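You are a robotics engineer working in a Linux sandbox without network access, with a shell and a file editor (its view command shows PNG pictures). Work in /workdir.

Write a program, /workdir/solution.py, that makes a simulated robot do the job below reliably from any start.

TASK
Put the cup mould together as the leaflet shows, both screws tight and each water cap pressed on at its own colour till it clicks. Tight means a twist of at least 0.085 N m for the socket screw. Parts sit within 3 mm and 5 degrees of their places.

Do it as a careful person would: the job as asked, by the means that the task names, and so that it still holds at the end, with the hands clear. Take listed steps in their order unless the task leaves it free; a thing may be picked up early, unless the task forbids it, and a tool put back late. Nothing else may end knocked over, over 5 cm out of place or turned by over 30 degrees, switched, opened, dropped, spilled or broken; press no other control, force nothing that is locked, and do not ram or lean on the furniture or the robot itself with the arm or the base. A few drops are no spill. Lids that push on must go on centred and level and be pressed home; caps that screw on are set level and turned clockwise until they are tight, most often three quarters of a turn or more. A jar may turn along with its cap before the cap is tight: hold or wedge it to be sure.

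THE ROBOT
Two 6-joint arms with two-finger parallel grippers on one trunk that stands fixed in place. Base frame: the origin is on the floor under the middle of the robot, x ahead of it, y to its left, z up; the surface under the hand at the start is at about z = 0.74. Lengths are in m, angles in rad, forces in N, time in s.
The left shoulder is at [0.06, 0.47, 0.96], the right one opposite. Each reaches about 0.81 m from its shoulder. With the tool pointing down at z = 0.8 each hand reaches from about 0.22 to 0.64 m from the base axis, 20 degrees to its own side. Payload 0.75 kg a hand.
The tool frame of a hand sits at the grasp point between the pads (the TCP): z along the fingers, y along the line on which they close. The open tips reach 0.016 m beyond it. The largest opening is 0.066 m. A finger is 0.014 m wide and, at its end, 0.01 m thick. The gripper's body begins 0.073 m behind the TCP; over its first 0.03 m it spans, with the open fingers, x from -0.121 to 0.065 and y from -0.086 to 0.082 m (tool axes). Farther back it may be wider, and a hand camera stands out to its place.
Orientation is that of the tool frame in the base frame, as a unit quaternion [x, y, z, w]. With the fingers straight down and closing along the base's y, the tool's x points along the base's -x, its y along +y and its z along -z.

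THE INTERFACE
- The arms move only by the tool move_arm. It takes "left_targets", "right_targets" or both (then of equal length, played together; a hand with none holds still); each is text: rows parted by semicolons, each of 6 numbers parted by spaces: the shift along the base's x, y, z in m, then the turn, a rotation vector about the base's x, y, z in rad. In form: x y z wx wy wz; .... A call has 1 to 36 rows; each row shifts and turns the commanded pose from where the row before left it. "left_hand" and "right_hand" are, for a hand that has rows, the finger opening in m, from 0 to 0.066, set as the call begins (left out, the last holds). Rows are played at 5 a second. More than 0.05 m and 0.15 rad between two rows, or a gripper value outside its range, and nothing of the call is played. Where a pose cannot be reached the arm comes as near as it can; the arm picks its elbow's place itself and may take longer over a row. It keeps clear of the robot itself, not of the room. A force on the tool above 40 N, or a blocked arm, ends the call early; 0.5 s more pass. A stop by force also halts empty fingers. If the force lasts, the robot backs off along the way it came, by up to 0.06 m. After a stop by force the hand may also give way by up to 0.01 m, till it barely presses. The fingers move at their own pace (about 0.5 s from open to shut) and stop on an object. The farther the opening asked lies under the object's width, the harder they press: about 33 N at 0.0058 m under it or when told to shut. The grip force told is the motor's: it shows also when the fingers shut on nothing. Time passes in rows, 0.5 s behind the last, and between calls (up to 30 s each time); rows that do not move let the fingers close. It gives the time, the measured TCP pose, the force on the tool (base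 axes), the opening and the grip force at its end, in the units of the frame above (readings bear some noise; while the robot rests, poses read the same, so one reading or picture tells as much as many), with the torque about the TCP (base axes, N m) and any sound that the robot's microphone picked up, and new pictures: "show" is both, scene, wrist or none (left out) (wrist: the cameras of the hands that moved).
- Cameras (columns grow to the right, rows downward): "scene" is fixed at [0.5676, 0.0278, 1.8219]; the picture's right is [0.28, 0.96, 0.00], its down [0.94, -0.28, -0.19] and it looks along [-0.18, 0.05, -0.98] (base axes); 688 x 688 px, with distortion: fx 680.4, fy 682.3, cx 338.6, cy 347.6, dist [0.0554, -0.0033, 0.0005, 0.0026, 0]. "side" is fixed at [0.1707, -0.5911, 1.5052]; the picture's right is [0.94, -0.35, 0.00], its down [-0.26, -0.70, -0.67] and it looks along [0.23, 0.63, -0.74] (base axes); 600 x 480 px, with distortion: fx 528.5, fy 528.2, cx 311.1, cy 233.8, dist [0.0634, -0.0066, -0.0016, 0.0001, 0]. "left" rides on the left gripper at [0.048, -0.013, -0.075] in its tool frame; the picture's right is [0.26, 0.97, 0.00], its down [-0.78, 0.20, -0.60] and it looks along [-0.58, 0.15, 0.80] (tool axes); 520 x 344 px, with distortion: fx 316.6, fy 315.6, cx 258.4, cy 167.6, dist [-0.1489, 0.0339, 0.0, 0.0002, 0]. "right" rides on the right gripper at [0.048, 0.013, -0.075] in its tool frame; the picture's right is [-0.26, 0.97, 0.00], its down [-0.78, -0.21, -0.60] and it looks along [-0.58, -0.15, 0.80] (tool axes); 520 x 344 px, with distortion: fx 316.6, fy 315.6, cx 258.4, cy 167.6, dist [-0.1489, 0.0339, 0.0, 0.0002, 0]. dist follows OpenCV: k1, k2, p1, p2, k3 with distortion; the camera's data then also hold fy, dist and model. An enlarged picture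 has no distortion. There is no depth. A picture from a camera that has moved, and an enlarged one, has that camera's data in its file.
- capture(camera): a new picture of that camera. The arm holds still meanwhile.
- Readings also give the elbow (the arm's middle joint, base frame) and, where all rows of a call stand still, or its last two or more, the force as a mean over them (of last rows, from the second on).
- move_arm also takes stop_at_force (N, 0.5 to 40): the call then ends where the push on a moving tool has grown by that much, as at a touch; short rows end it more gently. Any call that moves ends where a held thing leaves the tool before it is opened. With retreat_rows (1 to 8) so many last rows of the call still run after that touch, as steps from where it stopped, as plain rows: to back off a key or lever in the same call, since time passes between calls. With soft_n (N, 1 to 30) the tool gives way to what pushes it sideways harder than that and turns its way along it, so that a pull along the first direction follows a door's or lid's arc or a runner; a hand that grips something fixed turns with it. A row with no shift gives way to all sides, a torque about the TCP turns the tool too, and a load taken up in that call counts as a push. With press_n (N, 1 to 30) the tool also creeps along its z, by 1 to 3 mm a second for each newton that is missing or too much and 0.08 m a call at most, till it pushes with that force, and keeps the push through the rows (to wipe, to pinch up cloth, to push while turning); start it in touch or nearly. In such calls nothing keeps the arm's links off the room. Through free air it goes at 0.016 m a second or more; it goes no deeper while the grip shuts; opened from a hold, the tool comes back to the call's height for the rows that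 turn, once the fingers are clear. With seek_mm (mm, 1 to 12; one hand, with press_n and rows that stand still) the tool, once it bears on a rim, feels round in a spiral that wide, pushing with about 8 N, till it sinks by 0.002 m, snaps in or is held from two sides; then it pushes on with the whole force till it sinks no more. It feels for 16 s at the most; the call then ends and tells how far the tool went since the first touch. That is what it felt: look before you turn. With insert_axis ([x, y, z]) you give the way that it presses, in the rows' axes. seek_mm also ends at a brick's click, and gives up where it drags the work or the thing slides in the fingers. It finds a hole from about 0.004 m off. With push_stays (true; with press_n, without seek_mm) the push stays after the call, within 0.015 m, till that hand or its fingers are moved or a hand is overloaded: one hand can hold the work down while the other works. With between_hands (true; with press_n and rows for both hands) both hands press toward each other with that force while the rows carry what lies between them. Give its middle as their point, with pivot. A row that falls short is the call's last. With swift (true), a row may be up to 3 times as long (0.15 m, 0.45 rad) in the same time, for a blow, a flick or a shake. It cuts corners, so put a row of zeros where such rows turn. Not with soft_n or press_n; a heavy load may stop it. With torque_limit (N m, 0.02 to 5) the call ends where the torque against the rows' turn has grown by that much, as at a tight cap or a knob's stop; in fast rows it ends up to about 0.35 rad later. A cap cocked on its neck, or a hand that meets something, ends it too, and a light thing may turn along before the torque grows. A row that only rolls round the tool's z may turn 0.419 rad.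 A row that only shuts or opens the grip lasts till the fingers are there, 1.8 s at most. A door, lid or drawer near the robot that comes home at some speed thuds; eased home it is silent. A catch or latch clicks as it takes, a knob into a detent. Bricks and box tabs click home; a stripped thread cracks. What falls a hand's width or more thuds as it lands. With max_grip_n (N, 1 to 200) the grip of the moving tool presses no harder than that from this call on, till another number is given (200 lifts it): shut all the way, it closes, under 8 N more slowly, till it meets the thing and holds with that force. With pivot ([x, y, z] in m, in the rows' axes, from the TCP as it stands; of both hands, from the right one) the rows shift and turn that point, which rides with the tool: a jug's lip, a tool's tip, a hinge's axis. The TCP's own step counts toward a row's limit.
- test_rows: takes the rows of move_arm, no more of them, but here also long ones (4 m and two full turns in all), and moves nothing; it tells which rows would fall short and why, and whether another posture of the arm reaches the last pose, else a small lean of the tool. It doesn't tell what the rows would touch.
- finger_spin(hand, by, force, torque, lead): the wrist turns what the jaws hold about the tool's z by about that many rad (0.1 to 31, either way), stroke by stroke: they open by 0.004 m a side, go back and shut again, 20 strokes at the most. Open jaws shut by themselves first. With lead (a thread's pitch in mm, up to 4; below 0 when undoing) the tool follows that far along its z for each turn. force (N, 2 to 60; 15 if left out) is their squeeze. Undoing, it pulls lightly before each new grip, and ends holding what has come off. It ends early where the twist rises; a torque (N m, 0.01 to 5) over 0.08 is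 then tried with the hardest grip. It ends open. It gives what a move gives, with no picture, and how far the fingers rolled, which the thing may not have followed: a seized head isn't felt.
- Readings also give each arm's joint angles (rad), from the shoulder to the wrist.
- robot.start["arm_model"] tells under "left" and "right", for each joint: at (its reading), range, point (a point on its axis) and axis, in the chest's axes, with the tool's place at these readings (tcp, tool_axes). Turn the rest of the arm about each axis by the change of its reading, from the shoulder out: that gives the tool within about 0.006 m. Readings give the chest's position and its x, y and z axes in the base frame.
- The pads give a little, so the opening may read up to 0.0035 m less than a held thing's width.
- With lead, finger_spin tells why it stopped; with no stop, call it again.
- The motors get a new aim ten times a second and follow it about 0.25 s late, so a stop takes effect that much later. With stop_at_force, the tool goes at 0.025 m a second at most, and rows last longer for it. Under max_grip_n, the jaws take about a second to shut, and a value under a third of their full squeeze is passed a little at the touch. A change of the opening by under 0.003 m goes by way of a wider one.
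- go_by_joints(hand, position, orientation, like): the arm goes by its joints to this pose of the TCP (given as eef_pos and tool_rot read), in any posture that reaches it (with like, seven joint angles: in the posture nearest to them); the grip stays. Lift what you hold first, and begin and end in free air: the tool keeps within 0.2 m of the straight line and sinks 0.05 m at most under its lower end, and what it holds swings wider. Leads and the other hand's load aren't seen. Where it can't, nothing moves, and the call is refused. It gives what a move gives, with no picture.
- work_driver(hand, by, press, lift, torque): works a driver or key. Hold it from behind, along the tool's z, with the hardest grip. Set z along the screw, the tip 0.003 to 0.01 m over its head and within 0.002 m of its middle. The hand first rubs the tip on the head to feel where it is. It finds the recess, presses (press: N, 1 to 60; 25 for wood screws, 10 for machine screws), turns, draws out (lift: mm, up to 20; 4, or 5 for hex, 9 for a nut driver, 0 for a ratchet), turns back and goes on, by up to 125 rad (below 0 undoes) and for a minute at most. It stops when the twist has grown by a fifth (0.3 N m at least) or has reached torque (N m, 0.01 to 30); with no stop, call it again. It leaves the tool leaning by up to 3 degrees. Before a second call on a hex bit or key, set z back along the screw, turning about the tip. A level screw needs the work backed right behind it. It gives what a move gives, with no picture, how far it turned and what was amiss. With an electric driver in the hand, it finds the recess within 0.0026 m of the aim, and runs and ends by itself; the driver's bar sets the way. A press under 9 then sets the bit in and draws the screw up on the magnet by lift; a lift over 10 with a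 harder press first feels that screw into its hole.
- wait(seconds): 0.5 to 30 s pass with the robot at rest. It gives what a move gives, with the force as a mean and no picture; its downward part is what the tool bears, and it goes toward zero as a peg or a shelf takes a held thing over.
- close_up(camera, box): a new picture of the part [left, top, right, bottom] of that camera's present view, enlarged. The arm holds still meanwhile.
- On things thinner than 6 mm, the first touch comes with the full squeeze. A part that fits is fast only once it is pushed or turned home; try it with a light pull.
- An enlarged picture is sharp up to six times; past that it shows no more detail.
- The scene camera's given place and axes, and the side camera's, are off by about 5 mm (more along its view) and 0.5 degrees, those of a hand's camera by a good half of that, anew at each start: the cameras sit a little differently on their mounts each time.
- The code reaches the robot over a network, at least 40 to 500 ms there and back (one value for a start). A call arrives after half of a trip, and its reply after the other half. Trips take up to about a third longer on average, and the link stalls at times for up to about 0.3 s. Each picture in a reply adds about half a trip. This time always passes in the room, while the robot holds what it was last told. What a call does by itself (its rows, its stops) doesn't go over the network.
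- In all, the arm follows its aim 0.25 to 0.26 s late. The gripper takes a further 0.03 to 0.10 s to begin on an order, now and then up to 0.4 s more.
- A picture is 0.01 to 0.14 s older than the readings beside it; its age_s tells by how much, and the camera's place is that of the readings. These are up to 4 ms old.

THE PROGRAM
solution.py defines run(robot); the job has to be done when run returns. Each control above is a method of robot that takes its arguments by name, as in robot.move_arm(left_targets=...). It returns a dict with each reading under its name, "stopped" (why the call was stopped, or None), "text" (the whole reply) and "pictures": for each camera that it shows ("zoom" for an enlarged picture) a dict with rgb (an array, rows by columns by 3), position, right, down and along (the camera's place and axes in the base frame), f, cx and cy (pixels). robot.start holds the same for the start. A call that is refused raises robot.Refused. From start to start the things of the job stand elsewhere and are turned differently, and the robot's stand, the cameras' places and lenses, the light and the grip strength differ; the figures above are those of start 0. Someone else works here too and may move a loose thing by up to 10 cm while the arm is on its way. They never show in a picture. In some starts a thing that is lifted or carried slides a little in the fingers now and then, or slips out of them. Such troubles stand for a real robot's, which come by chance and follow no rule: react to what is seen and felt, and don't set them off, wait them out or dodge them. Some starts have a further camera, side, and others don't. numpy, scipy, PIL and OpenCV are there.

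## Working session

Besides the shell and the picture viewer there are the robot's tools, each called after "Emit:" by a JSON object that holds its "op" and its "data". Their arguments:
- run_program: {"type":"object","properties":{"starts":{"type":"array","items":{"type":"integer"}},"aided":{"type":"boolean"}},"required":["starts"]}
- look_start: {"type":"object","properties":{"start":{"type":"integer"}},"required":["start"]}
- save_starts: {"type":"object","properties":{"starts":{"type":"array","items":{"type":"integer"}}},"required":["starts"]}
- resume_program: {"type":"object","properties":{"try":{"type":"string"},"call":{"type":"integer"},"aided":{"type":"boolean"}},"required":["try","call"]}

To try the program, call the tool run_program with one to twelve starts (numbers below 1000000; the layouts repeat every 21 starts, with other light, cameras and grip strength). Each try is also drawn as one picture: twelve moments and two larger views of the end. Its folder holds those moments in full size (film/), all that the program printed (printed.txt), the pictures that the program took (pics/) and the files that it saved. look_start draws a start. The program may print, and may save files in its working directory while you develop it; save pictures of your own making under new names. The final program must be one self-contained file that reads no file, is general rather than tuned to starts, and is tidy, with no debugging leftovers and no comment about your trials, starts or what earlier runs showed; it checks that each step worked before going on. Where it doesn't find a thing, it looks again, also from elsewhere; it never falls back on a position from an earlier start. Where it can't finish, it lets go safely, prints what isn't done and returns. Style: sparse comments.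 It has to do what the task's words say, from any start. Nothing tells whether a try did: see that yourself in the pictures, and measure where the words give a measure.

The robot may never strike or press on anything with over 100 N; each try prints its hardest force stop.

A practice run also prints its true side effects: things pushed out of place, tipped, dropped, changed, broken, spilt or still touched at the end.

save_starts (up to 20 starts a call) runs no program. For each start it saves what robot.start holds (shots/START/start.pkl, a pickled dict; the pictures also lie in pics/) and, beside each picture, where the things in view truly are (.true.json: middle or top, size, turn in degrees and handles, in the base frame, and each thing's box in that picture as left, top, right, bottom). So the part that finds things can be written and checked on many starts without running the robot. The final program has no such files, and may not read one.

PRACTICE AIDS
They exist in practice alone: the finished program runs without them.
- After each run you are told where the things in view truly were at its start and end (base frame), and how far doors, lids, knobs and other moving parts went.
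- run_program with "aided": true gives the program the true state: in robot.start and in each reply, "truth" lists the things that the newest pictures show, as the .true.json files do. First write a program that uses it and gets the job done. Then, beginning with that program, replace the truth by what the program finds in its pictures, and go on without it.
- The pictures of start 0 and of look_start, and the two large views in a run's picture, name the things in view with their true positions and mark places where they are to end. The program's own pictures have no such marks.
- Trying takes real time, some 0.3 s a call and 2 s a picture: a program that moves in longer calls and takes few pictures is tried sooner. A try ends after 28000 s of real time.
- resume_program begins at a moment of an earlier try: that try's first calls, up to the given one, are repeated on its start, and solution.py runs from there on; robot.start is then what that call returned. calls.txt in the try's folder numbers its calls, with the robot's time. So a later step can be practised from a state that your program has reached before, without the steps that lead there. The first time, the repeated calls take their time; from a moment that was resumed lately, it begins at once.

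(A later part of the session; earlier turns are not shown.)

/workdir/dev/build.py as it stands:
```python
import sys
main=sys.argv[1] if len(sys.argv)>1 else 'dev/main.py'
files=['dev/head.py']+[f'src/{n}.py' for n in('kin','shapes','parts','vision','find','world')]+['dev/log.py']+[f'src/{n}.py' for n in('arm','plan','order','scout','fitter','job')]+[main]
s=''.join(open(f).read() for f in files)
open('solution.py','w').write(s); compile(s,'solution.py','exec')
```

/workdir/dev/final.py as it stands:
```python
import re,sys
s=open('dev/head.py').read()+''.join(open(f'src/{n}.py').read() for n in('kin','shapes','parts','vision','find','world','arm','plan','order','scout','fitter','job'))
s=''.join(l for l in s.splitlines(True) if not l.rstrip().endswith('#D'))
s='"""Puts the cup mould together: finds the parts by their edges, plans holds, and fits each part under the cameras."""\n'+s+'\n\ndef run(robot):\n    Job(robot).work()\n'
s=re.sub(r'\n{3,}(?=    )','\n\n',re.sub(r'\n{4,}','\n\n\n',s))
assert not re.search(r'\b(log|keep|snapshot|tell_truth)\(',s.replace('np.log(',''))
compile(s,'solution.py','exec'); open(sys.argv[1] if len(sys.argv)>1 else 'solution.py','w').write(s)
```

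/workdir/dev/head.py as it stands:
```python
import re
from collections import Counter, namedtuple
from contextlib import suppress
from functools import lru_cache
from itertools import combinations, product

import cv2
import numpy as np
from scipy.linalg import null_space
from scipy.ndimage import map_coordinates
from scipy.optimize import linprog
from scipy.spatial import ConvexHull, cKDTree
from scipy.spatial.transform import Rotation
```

```bash
cd /workdir; python3 - <<'EOF'
import re
for f in ('my/t12_97.txt',):
    for l in open(f):
        if l.startswith('--'): k=l.strip(); continue
        n=[float(x) for x in re.findall(r'-?\d+\.?\d*',l)]
        if len(n)>=16 and (max(abs(n[3+i]-n[10+i]) for i in range(5))>0.7 or n[9]<n[2]-0.04): print(k,l[:120])
EOF
grep -n "red cap" runs/033_start104/log.txt | head -20; grep -c "" runs/033_start104/log.txt
```

```text
-- 97 ring 56 36.2 0.24 [ 0.3  0.3 -0.4] [-0.   6.7] 0.5s         0.34 [-0.2  0.4 -0.7] [-0.1 10.6] 0.5s        

-- 97 pillar 73 29.2 0.74 [ 1.3  0.2 -0.1] [-0. -0.] 0.0s           0.71 [ 0.6  0.1 -0.2] [-0.1  0.6] 0.0s        

-- 97 pillar 74 26.9 0.72 [2.9 0.4 0. ] [ 0.1 -1.4] 0.3s            0.69 [ 1.   0.1 -0.3] [-0.1  0.4] 0.0s        

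-- 97 pillar 75 13.2 0.48 [2.7 0.3 0. ] [ 0.  -1.2] 0.3s            0.68 [ 1.2  0.  -0.1] [-0.2  0.1] 0.0s        

12:[11 p8 17s 138r 26c]    found red cap 0.76 [0.2925 0.0518 0.74  ] [-0.  0.  1.]
41:[20 p12 69s 196r 33c]    still there red cap 0.68 1.0 [ 0.4 -1.2]
62:[20 p12 69s 205r 35c]    still there red cap 0.66 0.95 [ 0.  -0.2]
72:[31 p16 109s 240r 39c]    still there red cap 0.0 0.0 [0. 0.]
80:[31 p16 109s 241r 40c]    still there red cap 0.64 1.0 [-0.8 -0.1]
88:[31 p16 109s 242r 40c]    still there red cap 0.7 1.0 [-0.2  0.9]
97:[31 p16 109s 243r 40c]    still there red cap 0.0 0.0 [0. 0.]
1027:[1024 p250 2303s 2888r 247c] red cap right 8.0 [(np.float64(0.2), np.float64(1.18), 0.036, 0.055, 0.025, 0.0), (np.float64(0.7), np.float64(2.36), 0.036, 0.055, 0.082, 0.0)] [0.2925 0.0518 0.74  ] [ 0.3673 -0.1435  0.752 ] True
1029:[1029 p251 2324s 2898r 247c]    seen red cap 0.69 1.0 [ 0.2  0.2 -0. ]
1031:[1031 p252 2327s 2900r 248c]    seen red cap 0.68 1.0 [ 0.3 -0.2 -0. ]
1300:[1200 p298 2637s 3540r 270c]    placed red cap False 0.75 [ 0.8  0.7  0.7  7.1 -2.  -2.9]
1301:[1200 p298 2637s 3540r 270c] TROUBLE the red cap does not go home
1302:[1202 p298 2643s 3542r 271c] red cap right 0.0 [(np.float64(1.0), np.float64(0.13), 0.036, 0.055, 0.081, 0.0), (np.float64(0.7), np.float64(2.49), 0.036, 0.055, 0.082, 0.0)] [ 0.3681 -0.1429  0.7527] [ 0.3673 -0.1435  0.752 ] True
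1304:[1204 p299 2647s 3545r 272c]    seen red cap 0.62 1.0 [ 0.2 -0.   0. ]
1306:[1206 p300 2650s 3547r 272c]    seen red cap 0.59 1.0 [-0.2  0.4  0. ]
1355:[1243 p309 2718s 3592r 277c]    placed red cap True 0.7 [ 0.3  0.1 -0.1  2.8  2.6 -0. ]
1409
```

```bash
cd /workdir; sed -n 1036,1140p runs/033_start104/log.txt | grep -v "locate\|top \|in hand" | cut -c1-190; echo ...; sed -n 1310,1356p runs/033_start104/log.txt | grep -v "locate\|top \|in hand" | cut -c1-190; grep -n "ring" runs/033_start97/log.txt | grep -v still| head; grep -n -B12 -A12 " p56 " runs/033_start97/log.txt | cut -c1-170 | head -60
```

```text
[1038 p253 2340s 2908r 248c]    wide 0.68 0.73 [  0.1   0.1   1.6  31.1 -13.9  -0. ]
[1042 p255 2350s 2918r 249c]    hover [-0.92  1.88 20.14  0.1   0.12  0.27]
[1048 p255 2360s 2924r 249c]    ready [ 0.6  -0.45  1.15 -0.26 -0.2  -0.11] [ 0.42 -0.26]
[1049 p255 2362s 2926r 249c]    touch [ 0.35  0.32 14.48 -0.06 -0.19 -0.06] [-1.0, -0.9, 2.3]
[1050 p255 2365s 2928r 249c]    rubbed [-0.12 -0.94 11.75 -0.16  0.09 -0.04] [-2.9, -1.2, 2.5]
[1051 p256 2365s 2929r 250c]    now at [-0.02 -0.25 11.92 -0.13 -0.29 -0.11]
[1052 p256 2368s 2931r 250c]    down [ 1.29  0.39  2.43  0.02 -0.35 -0.02] [-4.9, -4.7, 5.3]
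[1053 p256 2369s 2932r 250c]    down [ 1.48  0.4   2.42  0.02 -0.29 -0.02] [-3.8, -3.7, 6.7]
[1054 p256 2370s 2933r 250c]    pressed 6 [0.38 0.18 1.17 0.07 0.17 0.02] [-4.4, -4.6, 9.4]
[1055 p257 2370s 2934r 250c]    sits [ 1.2  -0.09  1.87  0.05 -1.3   0.01]
[1056 p257 2373s 2936r 250c]    down [ 1.9  -0.06  3.01  0.04 -0.44 -0.27] [-5.3, -4.4, 6.0]
[1057 p257 2377s 2949r 250c]    pressed 10 [ 1.54  0.07  2.46  0.05  0.07 -0.08] [-3.1, -1.7, 15.8]
[1058 p258 2377s 2951r 251c]    sits [ 0.91 -0.11  1.98  0.03 -0.11 -0.11]
[1059 p258 2379s 2958r 251c]    down [ 0.1  -0.47  1.5  -0.18 -0.   -0.09] [-1.4, -0.6, 10.5]
[1060 p258 2382s 2970r 251c]    pressed 14 [ 0.93  0.22  2.45  0.02 -0.22 -0.35] [-1.4, -1.3, 15.8]
[1061 p259 2382s 2972r 251c]    sits [ 0.81 -0.13  2.1  -0.02 -0.25 -0.37]
[1062 p259 2385s 2978r 251c]    down [ 0.39 -0.62  2.08 -0.03 -0.13 -0.32] [-3.0, -3.7, 10.0]
[1063 p259 2389s 2991r 251c]    pressed 18 [ 0.36  0.04  1.63  0.37 -0.01 -0.4 ] [-0.4, 0.0, 19.5]
[1064 p260 2389s 2993r 252c]    sits [ 0.74  0.36  1.93  0.36 -0.1  -0.37]
[1065 p260 2391s 3000r 252c]    down [ 0.37 -0.3   1.47 -0.04 -0.11 -0.4 ] [-1.7, -2.2, 11.9]
[1066 p260 2395s 3012r 252c]    pressed 22 [ 1.21 -0.12  2.42 -0.11 -0.34 -0.32] [-0.5, 0.2, 20.5]
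[1067 p261 2395s 3013r 252c]    sits [ 1.   -0.23  1.88 -0.13 -0.34 -0.34]
[1068 p261 2397s 3019r 252c]    down [ 1.53  0.08  2.34  0.03 -0.16  0.11] [-1.2, -1.0, 7.2]
[1069 p261 2401s 3032r 252c]    pressed 26 [ 1.29 -0.53  2.09  0.1   0.07  0.03] [-1.4, -1.1, 20.9]
[1070 p262 2401s 3033r 252c]    sits [ 0.84 -0.26  2.02  0.09  0.14  0.05]
[1072 p263 2403s 3039r 253c]    hover [-0.77 -0.92 20.84 -0.11  0.75 -0.35]
[1078 p263 2413s 3044r 253c]    ready [ 1.21 -0.08  3.7  -0.01  0.17 -0.71] [-0.15 -0.37]
[1079 p263 2415s 3045r 253c]    touch [-0.37 -0.12 14.2  -0.02  0.68 -0.82] [-1.6, -1.4, 1.0]
[1080 p263 2418s 3047r 253c]    rubbed [-0.59 -0.28 11.04 -0.07  0.79 -0.78] [2.2, 2.3, 1.5]
[1081 p264 2418s 3048r 253c]    now at [ 0.16 -0.01 11.12 -0.02  0.39 -0.8 ]
[1082 p264 2421s 3050r 253c]    down [ 0.78 -0.01  1.32  0.07 -0.07 -0.22] [-1.7, -1.2, 6.8]
[1083 p264 2422s 3052r 253c]    down [ 1.03 -0.64  1.34 -0.23 -0.13 -0.01] [-0.6, -0.6, 8.6]
[1084 p264 2424s 3057r 253c]    pressed 6 [ 1.47 -0.62  1.37 -0.22 -0.25 -0.01] [-1.0, -1.2, 14.0]
[1085 p265 2424s 3058r 253c]    sits [ 1.1  -0.31  1.81 -0.23 -0.62  0.03]
[1086 p265 2426s 3065r 253c]    down [ 0.89 -0.03  2.63 -0.07 -0.04  0.19] [-4.8, -4.8, 7.0]
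[1087 p265 2430s 3078r 253c]    pressed 10 [-0.3   0.57  1.87  0.08  0.54  0.16] [-3.7, -4.9, 13.2]
[1088 p266 2430s 3079r 254c]    sits [ 0.7  -0.05  2.15  0.06  0.2   0.13]
[1089 p266 2432s 3086r 254c]    down [ 1.85 -0.33  2.44 -0.02 -0.26  0.21] [0.0, -0.4, 12.0]
[1090 p266 2436s 3099r 254c]    pressed 14 [ 0.72 -0.67  2.6  -0.1   0.09  0.05] [-0.7, -0.3, 14.2]
[1091 p267 2436s 3101r 254c]    sits [ 0.42 -0.26  2.06 -0.08  0.1   0.04]
[1092 p267 2438s 3107r 254c]    down [ 1.56 -0.23  1.9   0.14 -0.23  0.39] [-0.3, -0.6, 11.0]
[1093 p267 2442s 3119r 254c]    pressed 18 [ 0.66  0.22  1.86  0.26 -0.    0.4 ] [0.0, -1.2, 16.3]
[1094 p268 2442s 3120r 255c]    sits [0.69 0.02 1.84 0.23 0.06 0.38]
[1095 p268 2444s 3127r 255c]    down [ 1.15 -0.43  2.33 -0.22 -0.18  0.03] [-0.5, -1.3, 12.5]
[1096 p268 2448s 3137r 255c]    pressed 22 [ 1.13  0.24  2.33  0.09 -0.17 -0.29] [1.3, 0.8, 16.3]
[1097 p269 2448s 3139r 255c]    sits [ 0.63  0.17  1.9   0.07 -0.12 -0.29]
[1098 p269 2450s 3146r 255c]    down [ 1.07  0.15  1.93  0.04 -0.23  0.11] [-1.4, -1.9, 8.5]
[1099 p269 2454s 3156r 255c]    pressed 26 [ 1.08  0.15  1.93  0.04 -0.23  0.17] [-0.6, -0.5, 20.1]
[1100 p270 2454s 3158r 256c]    sits [ 0.96 -0.04  1.76  0.02 -0.38  0.15]
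[1102 p271 2457s 3162r 256c]    hover [ 0.67 -0.55 22.59 -0.16  0.65  0.11]
...
[1213 p300 2665s 3553r 272c]    lifted 0.0198 [0.1, 0.5, -2.8]
[1214 p301 2665s 3554r 273c]    wide 0.62 0.64 [ -0.   -0.2   1.   19.7 -16.1  -0.2]
[1218 p303 2673s 3560r 274c]    wide 0.52 0.63 [ -0.2  -0.2   0.1 -42.9  33.4   0.2]
[1218 p303 2673s 3561r 275c]    hover [-1.13  0.92 20.38  0.13  3.08 -0.33]
[1224 p303 2685s 3567r 275c]    ready [ 0.71 -0.62  5.22 -0.3   0.    0.11] [-0.57 -1.47]
[1225 p303 2686s 3568r 275c]    touch [-1.72 -0.73 15.24 -0.32  0.75  0.18] [-1.3, -1.5, 1.8]
[1226 p303 2690s 3570r 275c]    rubbed [-1.48 -0.67 11.61 -0.54  0.77  0.41] [-0.8, -0.2, 1.0]
[1227 p304 2690s 3571r 275c]    now at [-0.53 -0.4  12.22 -0.57 -0.22  0.42]
[1228 p304 2694s 3573r 275c]    rubbed [ 0.38 -0.46 12.   -0.59 -0.5   0.08] [1.7, 2.5, 0.4]
[1229 p305 2694s 3574r 275c]    now at [-0.25 -0.4  11.27 -0.59 -1.08  0.07]
[1230 p305 2697s 3575r 275c]    down [-0.14 -0.17  1.03 -0.19 -0.02  0.22] [-3.3, -2.6, 2.8]
[1231 p305 2698s 3576r 275c]    down [ 0.23 -0.67  0.58 -0.18 -0.03  0.05] [-6.3, -5.6, 5.8]
[1232 p305 2700s 3577r 275c]    pressed 6 [ 0.63 -0.45  0.83  0.13  0.    0.08] [-4.9, -5.0, 7.7]
[1233 p306 2700s 3578r 276c]    sits [ 0.58 -0.44  1.4   0.11  0.7   0.1 ]
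[1234 p306 2702s 3581r 276c]    down [ 0.6  -0.2   1.62 -0.15 -0.25 -0.11] [3.6, 4.5, -1.7]
[1235 p306 2706s 3584r 276c]    pressed 10 [-0.27 -0.38  2.06  0.03 -0.15 -0.08] [-1.4, 0.1, -0.9]
[1236 p307 2706s 3585r 276c]    sits [-0.79 -0.45  1.77  0.03  0.5  -0.09]
[1237 p307 2708s 3586r 276c]       TEXT heard: snap
[1237 p307 2708s 3586r 276c]    down [-0.49  0.32  0.2   0.2   0.08  0.01] [0.2, -0.5, 8.9]
[1238 p307 2712s 3588r 276c]    pressed 14 [-0.1  -0.32  0.21  0.27 -0.05  0.05] [0.9, 1.3, 14.9]
[1239 p308 2712s 3589r 277c]    sits [ 0.04 -0.28  0.42  0.24  0.22  0.06]
[1243 p309 2718s 3592r 277c]    placed red cap True 0.7 [ 0.3  0.1 -0.1  2.8  2.6 -0. ]
[1244 p309 2722s 3594r 278c] blue cap left 15.0 [(np.float64(1.7), np.float64(-0.0), 0.036, 0.055, 0.042, 0.0), (np.float64(0.7), np.float64(0.65), 0.036, 0.055, 0.082, 0.0)] [ 0.3297 -0.081
8:[11 p8 16s 160r 28c]    found ring 0.88 [0.4058 0.0111 0.74  ] [ 0. -0.  1.]
12:[11 p8 16s 160r 28c]    found ring 0.81 [0.585  0.1149 0.74  ] [ 0. -0.  1.]
169:[128 p41 354s 576r 78c] ring left 8.0 [(np.float64(0.9), np.float64(-0.78), 0.052, 0.055, 0.025, 0.0), (np.float64(4.9), np.float64(1.05), 0.052, 0.055, 0.044, 0.0)] [0.4058 0.0111 0.74  ] [0.5026 0.154  0.772 ] True
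171:[133 p42 378s 597r 79c]    seen ring 0.77 1.0 [ 0.5  0.3 -0. ]
173:[135 p43 381s 601r 80c]    seen ring 0.72 1.0 [ 0.3 -0.5 -0. ]
199:[162 p49 431s 682r 83c]    placed ring True 0.86 [ 0.5 -0.4 -0.3 -2.4  1.9 -0. ]
200:[163 p49 436s 686r 84c] ring left 22.0 [(np.float64(1.0), np.float64(-0.26), 0.052, 0.055, 0.042, 0.0), (np.float64(4.9), np.float64(0.92), 0.052, 0.055, 0.044, 0.0)] [0.585  0.1149 0.74  ] [0.5029 0.094  0.772 ] True
202:[165 p50 441s 696r 84c]    seen ring 0.7 0.98 [-0.2  0.5 -0. ]
204:[167 p51 444s 703r 85c]    seen ring 0.66 0.97 [ 0.1  0.1 -0. ]
237:[197 p58 500s 777r 89c]    placed ring True 0.68 [-0.1 -0.  -0.5  0.6 -1.6 -0. ]
214-[176 p54 463s 736r 86c]    hover [-0.72 -0.34 24.66 -0.02  0.05  0.09]
215-[182 p54 472s 744r 86c]    ready [ 0.74 -0.37  1.75  0.05 -0.4  -0.14] [-0.03 -0.43]
216-[183 p54 474s 745r 86c]    touch [-0.86  0.41 20.51  0.32  0.11 -0.27] [-2.5, 1.6, 0.0]
217-[184 p54 478s 748r 86c]    rubbed [-1.81  1.12 15.85  0.48  0.33 -0.2 ] [1.0, -0.6, 1.2]
218-[185 p55 478s 749r 86c]    wide 0.62 0.62 [-0.1  0.   0.1 -0.9 -1.6 -0. ]
219-[185 p55 478s 749r 86c]    in hand 0.62 [ 0.92  0.16 -0.83] [-0.03  0.2  -0.  ]
220-[185 p55 478s 750r 87c]    locate 470 0.83 [-0.6 -0.  -0.7  2.6  2.4  0.4] 2.2
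221-[185 p55 478s 750r 87c]    now at [-2.34  0.77 15.2   0.51  0.39 -0.2 ]
222-[186 p55 481s 752r 87c]    down [ 1.44  0.42  7.14  0.12 -0.4  -0.21] [-5.0, 4.5, 4.7]
223-[187 p55 482s 754r 87c]    down [ 1.95  0.34  3.31 -0.1  -0.58  0.31] [-1.0, 1.4, 8.2]
224-[188 p55 484s 755r 87c]    down [ 1.95  0.1   3.31 -0.09 -0.57  0.11] [0.1, 0.5, 7.0]
225-[189 p55 485s 756r 87c]    pressed 6 [ 1.83 -0.43  3.4   0.04 -0.64  0.11] [0.1, 0.6, 9.5]
226:[190 p56 485s 758r 87c]    wide 0.17 0.24 [ 0.2  0.   0.4 68.2 90.8  0.1]
227:[190 p56 485s 758r 87c]    in hand 0.24 [ 0.34  0.28 -0.45] [-0.05  6.7   0.  ]
228:[190 p56 485s 758r 88c]    locate 447 0.84 [ 0.5  0.1  0.6 -2.  -1.7  1. ] 2.3
229:[190 p56 485s 758r 88c]    sits [ 1.58  0.06  4.37 -0.02  5.74  0.18]
230:[191 p56 489s 761r 88c]    down [ 0.78  1.03 -0.78  0.2  -0.04 -0.07] [5.9, -4.2, -2.1]
231:[192 p56 493s 764r 88c]    pressed 9 [-0.28  1.02 -0.43  0.14 -0.1   0.02] [3.6, -2.3, -2.1]
232-[193 p57 493s 767r 89c]    wide 0.44 0.44 [-0.4  0.2  0.1  1.6 -1.3  0. ]
233-[193 p57 493s 767r 89c]    in hand 0.44 [-0.11  0.16 -0.29] [ 0.07  6.7  -0.01]
234-[193 p57 493s 768r 89c]    locate 457 0.77 [-0.7 -0.5  0.3  1.   0.9  2. ] 2.4
235-[193 p57 493s 768r 89c]    sits [-1.03  0.14 -0.04  0.26 -0.04  0.09]
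236-[197 p58 500s 777r 89c]    locate 587 0.8 [ 0.2 -0.8  0.2  0.8 -1.7 -3. ] 2.4
237-[197 p58 500s 777r 89c]    placed ring True 0.68 [-0.1 -0.  -0.5  0.6 -1.6 -0. ]
238-[198 p58 505s 785r 94c] pillar left 22.0 [(np.float64(0.0), np.float64(-0.39), 0.026, 0.055, 0.032, 0.0), (np.float64(0.1), np.float64(0.52), 0.026, 0.055, 0.064, 0.0
239-[200 p59 514s 795r 95c]    locate 257 0.85 [ 0.9 -0.3  0.3  0.5 -3.1  2.8] 3.7
240-[200 p59 514s 795r 95c]    seen pillar 0.51 0.75 [-0.2  0.  -0. ]
241-[202 p60 517s 800r 95c]    locate 234 0.86 [ 0.6 -0.7  0.1  0.3 -2.5  0.3] 3.7
242-[202 p60 517s 800r 95c]    seen pillar 0.53 0.75 [ 0.4  0.4 -0. ]
243-[202 p60 517s 800r 95c]    room 4.0 4.0 [0. 0. 0.]
```

```bash
cd /workdir; for d in runs/033_start*; do echo $d $(grep -c "pressed" $d/log.txt); awk '/ cap (left|right) /{print "  ", $6,$7,$8,$9; c=1; n=0} c&&/ pressed /{s=s" "$7; n++} /placed (red|blue) cap/{print "      pushes:" s, "|", $7,$8,$9,$10,$11,$12,$13,$14,$15,$16,$17; s=""; c=0}' $d/log.txt | cut -c1-200; done
```

```text
runs/033_start102 26
   red cap left 22.0
      pushes: 6 | red cap True 0.72 [ 0.3 0.1 0. -0.6 3.7 0.
   blue cap left 0.0
      pushes: 6 10 6 10 6 10 6 10 6 10 | blue cap False 0.8 [ 0.3 -0.5 1.7 9.8 1.4 0.
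   blue cap left 8.0
      pushes: 6 10 | blue cap True 0.7 [ 0.4 -0.4 1. 12.5 -0.3 0.
runs/033_start104 48
   red cap right 8.0
      pushes: 6 10 14 18 22 26 6 10 14 18 22 26 6 10 14 18 22 26 6 10 14 18 22 26 6 10 14 18 22 26 | red cap False 0.75 [ 0.8 0.7 0.7 7.1 -2. -2.9]
   red cap right 0.0
      pushes: 6 10 14 | red cap True 0.7 [ 0.3 0.1 -0.1 2.8 2.6 -0.
   blue cap left 15.0
      pushes: 6 10 | blue cap True 0.76 [ 0.3 -0.4 0.2 -5.3 5.7 0.
runs/033_start163 18
   red cap right 36.0
      pushes: 6 10 | red cap True 0.74 [ 0.2 0.4 0.7 -2.1 -1.4 -0.
   blue cap left 0.0
      pushes: 6 | blue cap True 0.75 [ 0.4 -0.4 0.3 -6. 0. -0.
runs/033_start84 27
   red cap right 29.0
      pushes: 6 10 14 | red cap True 0.66 [ 0.1 0.1 0.8 -1.2 1.9 -0.
   blue cap left 0.0
      pushes: 6 10 6 10 6 10 6 10 6 10 | blue cap False 0.8 [ 0.6 -0.4 0.2 2.7 2.5 -0.
   blue cap left 8.0
      pushes: 6 | blue cap True 0.66 [ 0.4 -0. -0.1 5.8 2.5 -0.
runs/033_start85 17
   red cap right 0.0
      pushes: 6 10 | red cap True 0.66 [ 0.1 0.2 -0.5 3. 1.8 0.
   blue cap left 0.0
      pushes: 6 | blue cap True 0.82 [ 0.5 -0.3 -0.3 8.1 1. -0.
runs/033_start86 22
   red cap right 0.0
      pushes: 6 10 6 | red cap True 0.56 [ 0.4 0. -0.5 -6.1 1.2 -0.
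   blue cap left 0.0
      pushes: 6 10 14 18 | blue cap True 0.73 [ 0. -0.6 -0.2 2.2 4.3 0.
runs/033_start89 28
   red cap left 0.0
      pushes: 6 | red cap True 0.63 [ 0.2 -0.2 0. 3.2 -1.6 0.
   blue cap left 0.0
      pushes: 6 10 6 10 6 10 6 10 6 10 | blue cap False 0.77 [ 0.7 -0.5 -0.4 2.6 -4.7 -14.7]
   blue cap left 8.0
      pushes: 6 10 14 18 | blue cap True 0.63 [ 0.4 -0.3 -0.4 -3.1 7.1 0.
runs/033_start91 15
   red cap left 0.0
   red cap right 0.0
      pushes: 6 | red cap True 0.62 [ 0. -0. 0.8 2.4 0.5 0.
   blue cap left 0.0
      pushes: 6 | blue cap True 0.71 [ 0.4 -0.3 -0.7 5.4 3.4 -0.
runs/033_start93 18
   red cap right 8.0
      pushes: 6 10 | red cap True 0.7 [ 0.5 0.4 0.2 1.1 8.2 -0.
   blue cap left 0.0
      pushes: 6 10 14 | blue cap True 0.69 [ 0.5 -0.2 -1.4 5.1 2.6 -0.
runs/033_start96 11
runs/033_start97 28
   red cap left 22.0
      pushes: 6 10 | red cap True 0.72 [ 0.1 0. 0.6 -1.1 4.8 -0.
   blue cap left 0.0
      pushes: 6 10 6 10 6 10 6 10 6 10 | blue cap False 0.75 [ 0.9 -0.7 -0.8 0.7 -3.7 -5.7]
   blue cap left 8.0
      pushes: 6 10 | blue cap True 0.58 [ 0.2 -0.1 -0.2 1.2 5.4 0.
runs/033_start99 17
   red cap right 15.0
      pushes: 6 10 14 | red cap True 0.64 [ 0.2 0.2 0.7 -1.3 5.8 0.
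   blue cap left 0.0
      pushes: 6 10 | blue cap True 0.73 [ 0.4 -0.4 -1. -4. 7.4 -0.
```

```bash
cd /workdir; ls runs/033_start104 | head -30; head -c 1500 runs/033_start104/calls.txt; echo; tail -5 runs/033_start104/calls.txt | cut -c1-300; cat dev/log.py; cat dev/main.py; df -h /workdir | tail -1; du -sh runs
```

```text
calls.txt
data.pkl
film
film.png
log.pkl
log.txt
pics
printed.txt
solution.py
1 8.0 s move_arm
2 9.4 s move_arm
3 17.0 s move_arm
4 17.1 s capture
5 18.9 s close_up
6 22.9 s close_up
7 23.1 s close_up
8 23.4 s close_up
9 23.6 s close_up
10 23.9 s close_up
11 24.2 s close_up
12 53.3 s move_arm
13 54.8 s move_arm
14 55.0 s capture
15 58.9 s move_arm
16 59.1 s capture
17 64.5 s move_arm
18 64.6 s capture
19 69.2 s move_arm
20 69.4 s capture
21 83.8 s move_arm
22 85.4 s move_arm
23 93.4 s move_arm
24 94.7 s move_arm
25 94.8 s capture
26 98.8 s move_arm
27 99.0 s capture
28 104.8 s move_arm
29 104.9 s capture
30 108.7 s move_arm
31 108.8 s capture
32 133.1 s move_arm
33 134.5 s move_arm
34 142.5 s move_arm
35 144.6 s move_arm
36 144.7 s capture
37 147.5 s move_arm
38 147.7 s capture
39 150.5 s move_arm
40 152.4 s move_arm
41 154.1 s move_arm
42 155.3 s move_arm
43 160.0 s move_arm
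44 160.2 s capture
45 165.6 s move_arm
46 165.7 s capture
47 167.6 s move_arm
48 169.5 s move_arm
49 171.0 s move_arm
50 172.7 s move_arm
51 174.0 s move_arm
52 175.6 s move_arm
53 177.3 s move_arm
54 178.4 s move_arm
55 179.8 s move_arm
56 180.0 s capture
57 181.2 s move_arm
58 182.5 s move_arm
59 185.2 s move_arm
60 185.3 s capture
61 189.8 s move_arm
62 200.2 s move_arm
63 200.4 s capture
64 203.1 s move_arm
65 203.3 s capture
66 206.2 s move_arm
67 207.8 s move_arm
68 209.3 s move_arm
69 210.8 s move_arm
70 212.5 s move_arm
71 213.7 s move_arm
72 218.4 s move_arm
73 218.6 s capture
74 224.8 s move_arm
75 225.0 s capture
76 227.0 s move_arm
77 228.7 s move_arm
78 230.2 s move_a
1286 2815.7 s move_arm
1287 2816.8 s move_arm
1288 2818.4 s move_arm
1289 2826.4 s move_arm
1290 2827.7 s move_arm


import pickle, time, traceback
np.set_printoptions(precision=4, suppress=True, linewidth=200)
LOG, SNAPS, NOTES, WORLD, DATA = [], [], [], [], []
def dump():
    pickle.dump((LOG, SNAPS), open('log.pkl', 'wb'))
    pickle.dump(DATA, open('data.pkl', 'wb'))
def keep(*d):
    if len(DATA) < 170:
        DATA.append([dict(jpg=cv2.imencode('.jpg', x.rgb, [cv2.IMWRITE_JPEG_QUALITY, 93])[1], T=x.T, f=x.f, c=x.c, dist=x.dist) if isinstance(x, View) else x for x in d])
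CALLS = [0, 0.0, time.time(), 0]
LOGFILE = []
def log(*a):
    head = f"[{CALLS[0]} p{CALLS[3]} {CALLS[1]:.0f}s {time.time() - CALLS[2]:.0f}r {time.process_time():.0f}c]"
    print(head, *a, flush=True, file=LOGFILE[0] if LOGFILE else None)
    if str(a[0]).startswith(("TROUBLE", "NOTE")):
        NOTES.append(head + " " + " ".join(map(str, a))[:110])
def snapshot(arm):
    w = WORLD[0]
    SNAPS.append(dict(p=CALLS[3], side=arm.side, q=arm.q, errors=arm.errors.copy(), cov=arm.cov.copy(), mount=arm.mount, width=arm.width,
                      load=w.things.index(arm.load) if arm.load in w.things else None, grip=arm.grip, tool=arm.tool(),
                      things=[(t.kind, t.T.copy(), t.placed) for t in w.things], corrections=dict(w.corrections)))
TRUTH = {}
def tell_truth(kind):
    for x in TRUTH.get("last", []):
        if {"collar": "locating", "ring": "stripper ring", "red cap": "red water", "blue cap": "blue water"}.get(kind, kind) in x["name"]:
            log("      TRUE", {k: v for k, v in x.items() if k not in ("box", "handles")})
class Late(Exception): pass
class Counted:
    def __init__(s, robot):
        s.robot, s.start, s.Refused = robot, robot.start, robot.Refused
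        s.seen = {}
    def __getattr__(s, name):
        def f(**k):
            CALLS[0] += 1
            if time.time() - CALLS[2] > 4200: raise Late()
            r = getattr(s.robot, name)(**k)
            if r.get("truth"): TRUTH["last"] = r["truth"]
            CALLS[1] = r.get("t", CALLS[1])
            CALLS[3] += bool(r.get("pictures"))
            if name not in ("capture", "close_up"):
                odd = [l for l in r["text"].split("\n") if not l.startswith(("t:", "left_", "right_", "chest", "stops so far")) and "joints allow" not in l]
                if odd: log("      TEXT", " | ".join(odd)[:300])
            for x in r.get("truth") or []:
                if "screw" in x["name"] and x["foot_top_z"][0] > 0.8:
                    key = tuple(np.round(x["centre"][:2], 2)); val = (x["foot_top_z"], x.get("yaw"))
                    if s.seen.get(key) != val and x["foot_top_z"][0] < 0.815: s.seen[key] = val; log("      TRUTH", x["centre"], x["foot_top_z"], x.get("yaw"))
            return r
        return f


def run(robot):
    LOGFILE.append(open("log.txt", "w"))
    robot = Counted(robot)
    try:
        job = Job(robot)
        WORLD.append(job.world)
        job.work()
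    except Exception:
        traceback.print_exc(file=LOGFILE[0])
        NOTES.append(traceback.format_exc()[-300:])
    log("NOTE end")
    dump()
    LOGFILE[0].close()
    print("\n".join(NOTES[-14:]))
/dev/vda        252G  6.3G   75G   8% /
4.7G	runs
```

```bash
cd /workdir; cp -r src src_ctx17a; python3 dev/final.py /tmp/final.py && python3 -m pyflakes /tmp/final.py; wc /tmp/final.py; python3 dev/build.py; tail -20 solution.py
```

```text
  2876  18779 143148 /tmp/final.py
            log("NOTE gave up:", trouble)  #D
            print(f"Gave up: {trouble}. Not done: {self.undone()}.")
        finally:
            self.finish()


def run(robot):
    LOGFILE.append(open("log.txt", "w"))
    robot = Counted(robot)
    try:
        job = Job(robot)
        WORLD.append(job.world)
        job.work()
    except Exception:
        traceback.print_exc(file=LOGFILE[0])
        NOTES.append(traceback.format_exc()[-300:])
    log("NOTE end")
    dump()
    LOGFILE[0].close()
    print("\n".join(NOTES[-14:]))
python3.13: No module named pyflakes
```

Emit:
{"op": "run_program", "data": {"starts": [108,109,111,113,115,116,119,122,124,105,117,184]}}

```text
start 108: the program ran to its end; ended at 3538 s after 1441 calls; force stops 0; side effects: none; picture: runs/034_start108/film.png
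truly, at the start (base frame, m): blue stripper plate middle [0.336, 0.367, 0.745], turned -65.0 degrees; thick cavity plate middle [0.575, 0.197, 0.754], turned 167.0 degrees; black runner plate middle [0.523, 0.352, 0.747], turned 48.0 degrees; guide pillar middle [0.597, 0.08, 0.779], turned -90.0 degrees; copper core middle [0.306, -0.347, 0.767], turned -80.0 degrees; brass stripper ring middle [0.505, -0.186, 0.745], turned -132.0 degrees; steel cavity insert middle [0.361, -0.214, 0.76], turned 115.0 degrees; guide pillar middle [0.597, 0.035, 0.779], turned -90.0 degrees; copper core middle [0.324, -0.276, 0.767], turned -4.0 degrees; brass stripper ring middle [0.642, -0.222, 0.745], turned 104.0 degrees; steel cavity insert middle [0.408, -0.356, 0.76], turned -63.0 degrees; sprue bush middle [0.417, -0.226, 0.753], turned 24.0 degrees; wide locating ring middle [0.35, -0.039, 0.746], turned -118.0 degrees; socket screw middle [0.553, -0.001, 0.752], turned -144.0 degrees; socket screw middle [0.549, -0.11, 0.752], turned -122.0 degrees; blue water cap middle [0.311, 0.147, 0.753], turned -133.0 degrees
truly, at the end (base frame, m): blue stripper plate middle [0.46, -0.02, 0.777], turned 90.0 degrees; thick cavity plate middle [0.459, -0.021, 0.796], turned 90.0 degrees; black runner plate middle [0.458, -0.021, 0.817], turned -90.0 degrees; guide pillar middle [0.459, 0.051, 0.787], turned -101.0 degrees; copper core middle [0.46, 0.01, 0.779], turned -117.0 degrees; brass stripper ring middle [0.46, -0.05, 0.777], turned -138.0 degrees; steel cavity insert middle [0.459, 0.01, 0.802], turned 164.0 degrees; guide pillar middle [0.459, -0.093, 0.787], turned -124.0 degrees; copper core middle [0.46, -0.05, 0.779], turned 12.0 degrees; brass stripper ring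 middle [0.459, 0.01, 0.777], turned 128.0 degrees; steel cavity insert middle [0.459, -0.051, 0.802], turned -39.0 degrees; sprue bush middle [0.458, -0.021, 0.823], turned 10.0 degrees; wide locating ring middle [0.458, -0.022, 0.83], turned -111.0 degrees; socket screw middle [0.442, 0.036, 0.818], turned 168.0 degrees; socket screw middle [0.476, -0.078, 0.818], turned -85.0 degrees; blue water cap middle [0.424, 0.092, 0.766], turned -138.0 degrees
Trying again: the core is not where it was.
Trying again: the fingers do not get round the part.
Trying again: the screw is not in its place.
Done. The twist on the screws read 0.32 and 0.33 N m.
[747 p202 1737s 1598r 193c] NOTE examined screw True 0.27 [ 0.4182 -0.0541  0.7607] [ 0.57 -0.04  0.82]
[759 p208 1790s 1650r 206c] NOTE examined screw False 0.2 [ 0.539  -0.1016  0.7531] [-0.99 -0.02  0.17]
[774 p217 1847s 1719r 233c] NOTE examined screw True 0.21 [0.4621 0.0485 0.8283] [-0.89 -0.44  0.11]
[785 p224 1894s 1781r 255c] NOTE examined screw True 0.25 [ 0.5144 -0.1279  0.7563] [-0.12 -0.99  0.11]
[804 p234 1971s 1871r 286c] NOTE examined screw True 0.41 [ 0.4833 -0.0814  0.8266] [-0.44 -0.89  0.16]
[877 p254 2157s 2163r 302c] NOTE pecks screw runner 3
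[1000 p272 2468s 2523r 310c] NOTE seated 1554.0
[1100 p285 2729s 2714r 316c] NOTE seated 1496.0
[1136 p297 2823s 2784r 329c] NOTE pecks key screw 1
[1139 p297 2834s 2793r 329c] NOTE twist 0.32 16.0
[1202 p314 2986s 2900r 343c] NOTE pecks key screw 3
[1204 p314 2994s 2906r 343c] NOTE twist 0.33 12.0
[1279 p335 3154s 3007r 359c] NOTE pecks key holder 4
[1441 p374 3538s 3229r 382c] NOTE end

start 109: the program ran to its end; ended at 3407 s after 1410 calls; force stops 0; side effects: none; picture: runs/034_start109/film.png
truly, at the start (base frame, m): blue stripper plate middle [0.361, 0.324, 0.745], turned 66.0 degrees; thick cavity plate middle [0.47, 0.31, 0.754], turned -90.0 degrees; black runner plate middle [0.611, 0.34, 0.747], turned 108.0 degrees; guide pillar middle [0.597, 0.08, 0.779], turned -90.0 degrees; copper core middle [0.644, 0.059, 0.767], turned -124.0 degrees; brass stripper ring middle [0.518, -0.327, 0.745], turned 101.0 degrees; steel cavity insert middle [0.419, -0.313, 0.76], turned 179.0 degrees; guide pillar middle [0.597, 0.035, 0.779], turned -90.0 degrees; copper core middle [0.303, -0.362, 0.767], turned 113.0 degrees; brass stripper ring middle [0.528, -0.207, 0.745], turned 132.0 degrees; steel cavity insert middle [0.38, 0.048, 0.76], turned 51.0 degrees; sprue bush middle [0.408, -0.072, 0.765], turned -23.0 degrees; wide locating ring middle [0.35, -0.148, 0.746], turned 166.0 degrees; socket screw middle [0.544, -0.056, 0.752], turned 20.0 degrees; socket screw middle [0.556, -0.143, 0.752], turned 40.0 degrees; blue water cap middle [0.309, 0.154, 0.753], turned 85.0 degrees
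truly, at the end (base frame, m): blue stripper plate middle [0.46, -0.02, 0.777], turned 90.0 degrees; thick cavity plate middle [0.46, -0.019, 0.796], turned -91.0 degrees; black runner plate middle [0.46, -0.019, 0.817], turned 90.0 degrees; guide pillar middle [0.46, 0.052, 0.787], turned -124.0 degrees; copper core middle [0.46, 0.01, 0.779], turned -167.0 degrees; brass stripper ring middle [0.46, -0.05, 0.777], turned 153.0 degrees; steel cavity insert middle [0.46, -0.05, 0.802], turned 15.0 degrees; guide pillar middle [0.459, -0.092, 0.787], turned -124.0 degrees; copper core middle [0.46, -0.05, 0.779], turned 77.0 degrees; brass stripper ring middle [0.46, 0.01, 0.777], turned 164.0 degrees; steel cavity insert middle [0.46, 0.011, 0.802], turned 64.0 degrees; sprue bush middle [0.46, -0.019, 0.823], turned -66.0 degrees; wide locating ring middle [0.46, -0.019, 0.83], turned 179.0 degrees; socket screw middle [0.443, 0.038, 0.818], turned -36.0 degrees; socket screw middle [0.476, -0.076, 0.818], turned 60.0 degrees; blue water cap middle [0.424, 0.092, 0.766], turned 77.0 degrees
Trying again: the insert is not where it was.
Trying again: the right arm was stopped: stopped in row 14 (right hand): the held thing left the tool; the commanded pose is now the measured one.
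Trying again: the insert is not where it was.
Done. The twist on the screws read 0.28 and 0.28 N m.
[418 p115 989s 822r 103c] TROUBLE the right arm was stopped: stopped in row 14 (right hand): the held thing left the tool; the commanded
[449 p135 1087s 925r 141c] NOTE examined insert True 0.51 [ 0.4264 -0.2313  0.759 ] [ 0.09  0.74 -0.67]
[509 p149 1234s 1038r 153c] TROUBLE the insert is not where it was
[527 p156 1304s 1090r 165c] NOTE examined insert True 0.43 [ 0.4452 -0.3124  0.759 ] [1. 0. 0.]
[877 p249 2075s 2428r 232c] NOTE pecks screw runner 2
[988 p263 2363s 2729r 239c] NOTE seated 1496.0
[1091 p276 2626s 2903r 244c] NOTE seated 1504.0
[1140 p292 2755s 2986r 260c] NOTE pecks key screw 2
[1146 p292 2772s 3003r 260c] NOTE twist 0.28 28.0
[1194 p305 2898s 3105r 272c] NOTE pecks key screw 2
[1200 p305 2916s 3125r 272c] NOTE twist 0.28 28.0
[1229 p314 2990s 3176r 278c] NOTE pecks key holder 1
[1398 p356 3377s 3399r 300c] NOTE slow fit blue cap 3
[1410 p358 3407s 3414r 302c] NOTE end

start 111: the program ran to its end; ended at 2382 s after 1149 calls; force stops 0; side effects: none; picture: runs/034_start111/film.png
truly, at the start (base frame, m): blue stripper plate middle [0.363, 0.371, 0.745], turned -130.0 degrees; thick cavity plate middle [0.485, 0.408, 0.754], turned -86.0 degrees; black runner plate middle [0.595, 0.367, 0.747], turned 83.0 degrees; guide pillar middle [0.597, 0.18, 0.779], turned -90.0 degrees; copper core middle [0.42, -0.338, 0.767], turned -47.0 degrees; brass stripper ring middle [0.549, -0.007, 0.745], turned -61.0 degrees; steel cavity insert middle [0.301, -0.065, 0.76], turned -18.0 degrees; guide pillar middle [0.597, 0.135, 0.779], turned -90.0 degrees; copper core middle [0.502, -0.098, 0.767], turned 172.0 degrees;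 brass stripper ring middle [0.479, -0.198, 0.745], turned 115.0 degrees; steel cavity insert middle [0.369, 0.176, 0.76], turned -25.0 degrees; sprue bush middle [0.4, 0.309, 0.753], turned 27.0 degrees; wide locating ring middle [0.4, -0.101, 0.746], turned -160.0 degrees; socket screw middle [0.55, 0.106, 0.752], turned 33.0 degrees; socket screw middle [0.641, 0.064, 0.752], turned 163.0 degrees; blue water cap middle [0.482, 0.238, 0.753], turned 68.0 degrees
truly, at the end (base frame, m): blue stripper plate middle [0.46, 0.08, 0.777], turned 90.0 degrees; thick cavity plate middle [0.459, 0.081, 0.796], turned -90.0 degrees; black runner plate middle [0.459, 0.081, 0.817], turned 90.0 degrees; guide pillar middle [0.46, 0.152, 0.787], turned -102.0 degrees; copper core middle [0.46, 0.11, 0.779], turned -64.0 degrees; brass stripper ring middle [0.459, 0.11, 0.777], turned -104.0 degrees; steel cavity insert middle [0.46, 0.05, 0.802], turned 8.0 degrees; guide pillar middle [0.459, 0.008, 0.787], turned -124.0 degrees; copper core middle [0.46, 0.05, 0.779], turned 178.0 degrees; brass stripper ring middle [0.46, 0.05, 0.777], turned 109.0 degrees; steel cavity insert middle [0.46, 0.11, 0.802], turned -15.0 degrees; sprue bush middle [0.459, 0.081, 0.823], turned 7.0 degrees; wide locating ring middle [0.458, 0.082, 0.83], turned -148.0 degrees; socket screw middle [0.442, 0.138, 0.818], turned -34.0 degrees; socket screw middle [0.476, 0.024, 0.818], turned 143.0 degrees; blue water cap middle [0.424, 0.192, 0.766], turned 82.0 degrees
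Trying again: the core is not where it was.
Done. The twist on the screws read 0.32 and 0.36 N m.
[66 p27 174s 263r 41c] TROUBLE the core is not where it was
[84 p34 233s 306r 49c] NOTE examined core True 0.63 [ 0.4045 -0.3936  0.767 ] [0. 0. 1.]
[458 p127 924s 854r 105c] NOTE pecks screw runner 1
[508 p140 1038s 1009r 115c] NOTE pecks screw runner 1
[624 p159 1301s 1311r 123c] NOTE seated 1560.0
[789 p180 1622s 1624r 134c] NOTE seated 1534.0
[859 p200 1782s 1813r 148c] NOTE pecks key screw 2
[868 p200 1804s 1856r 148c] NOTE twist 0.32 40.0
[913 p213 1908s 1997r 161c] NOTE pecks key screw 2
[922 p213 1930s 2041r 161c] NOTE twist 0.36 40.0
[1000 p234 2081s 2198r 175c] NOTE pecks key holder 3
[1149 p270 2382s 2454r 193c] NOTE end

start 113: the program ran to its end; ended at 475 s after 185 calls; force stops 0; side effects: none; picture: runs/034_start113/film.png
truly, at the start (base frame, m): blue stripper plate middle [0.384, 0.284, 0.745], turned -115.0 degrees; thick cavity plate middle [0.51, 0.32, 0.754], turned -90.0 degrees; black runner plate middle [0.594, 0.254, 0.747], turned -95.0 degrees; guide pillar middle [0.647, 0.13, 0.779], turned -90.0 degrees; copper core middle [0.509, -0.136, 0.767], turned 97.0 degrees; brass stripper ring middle [0.591, 0.047, 0.745], turned 128.0 degrees; steel cavity insert middle [0.418, -0.083, 0.76], turned -14.0 degrees; guide pillar middle [0.647, 0.085, 0.779], turned -90.0 degrees; copper core middle [0.406, -0.219, 0.767], turned -159.0 degrees; brass stripper ring middle [0.339, 0.084, 0.745], turned -157.0 degrees; steel cavity insert middle [0.495, -0.32, 0.76], turned 143.0 degrees; sprue bush middle [0.666, 0.241, 0.753], turned -93.0 degrees; wide locating ring middle [0.404, -0.315, 0.746], turned 41.0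 degrees; socket screw middle [0.6, -0.063, 0.752], turned 96.0 degrees; socket screw middle [0.581, -0.003, 0.752], turned 94.0 degrees; blue water cap middle [0.405, 0.139, 0.753], turned 119.0 degrees
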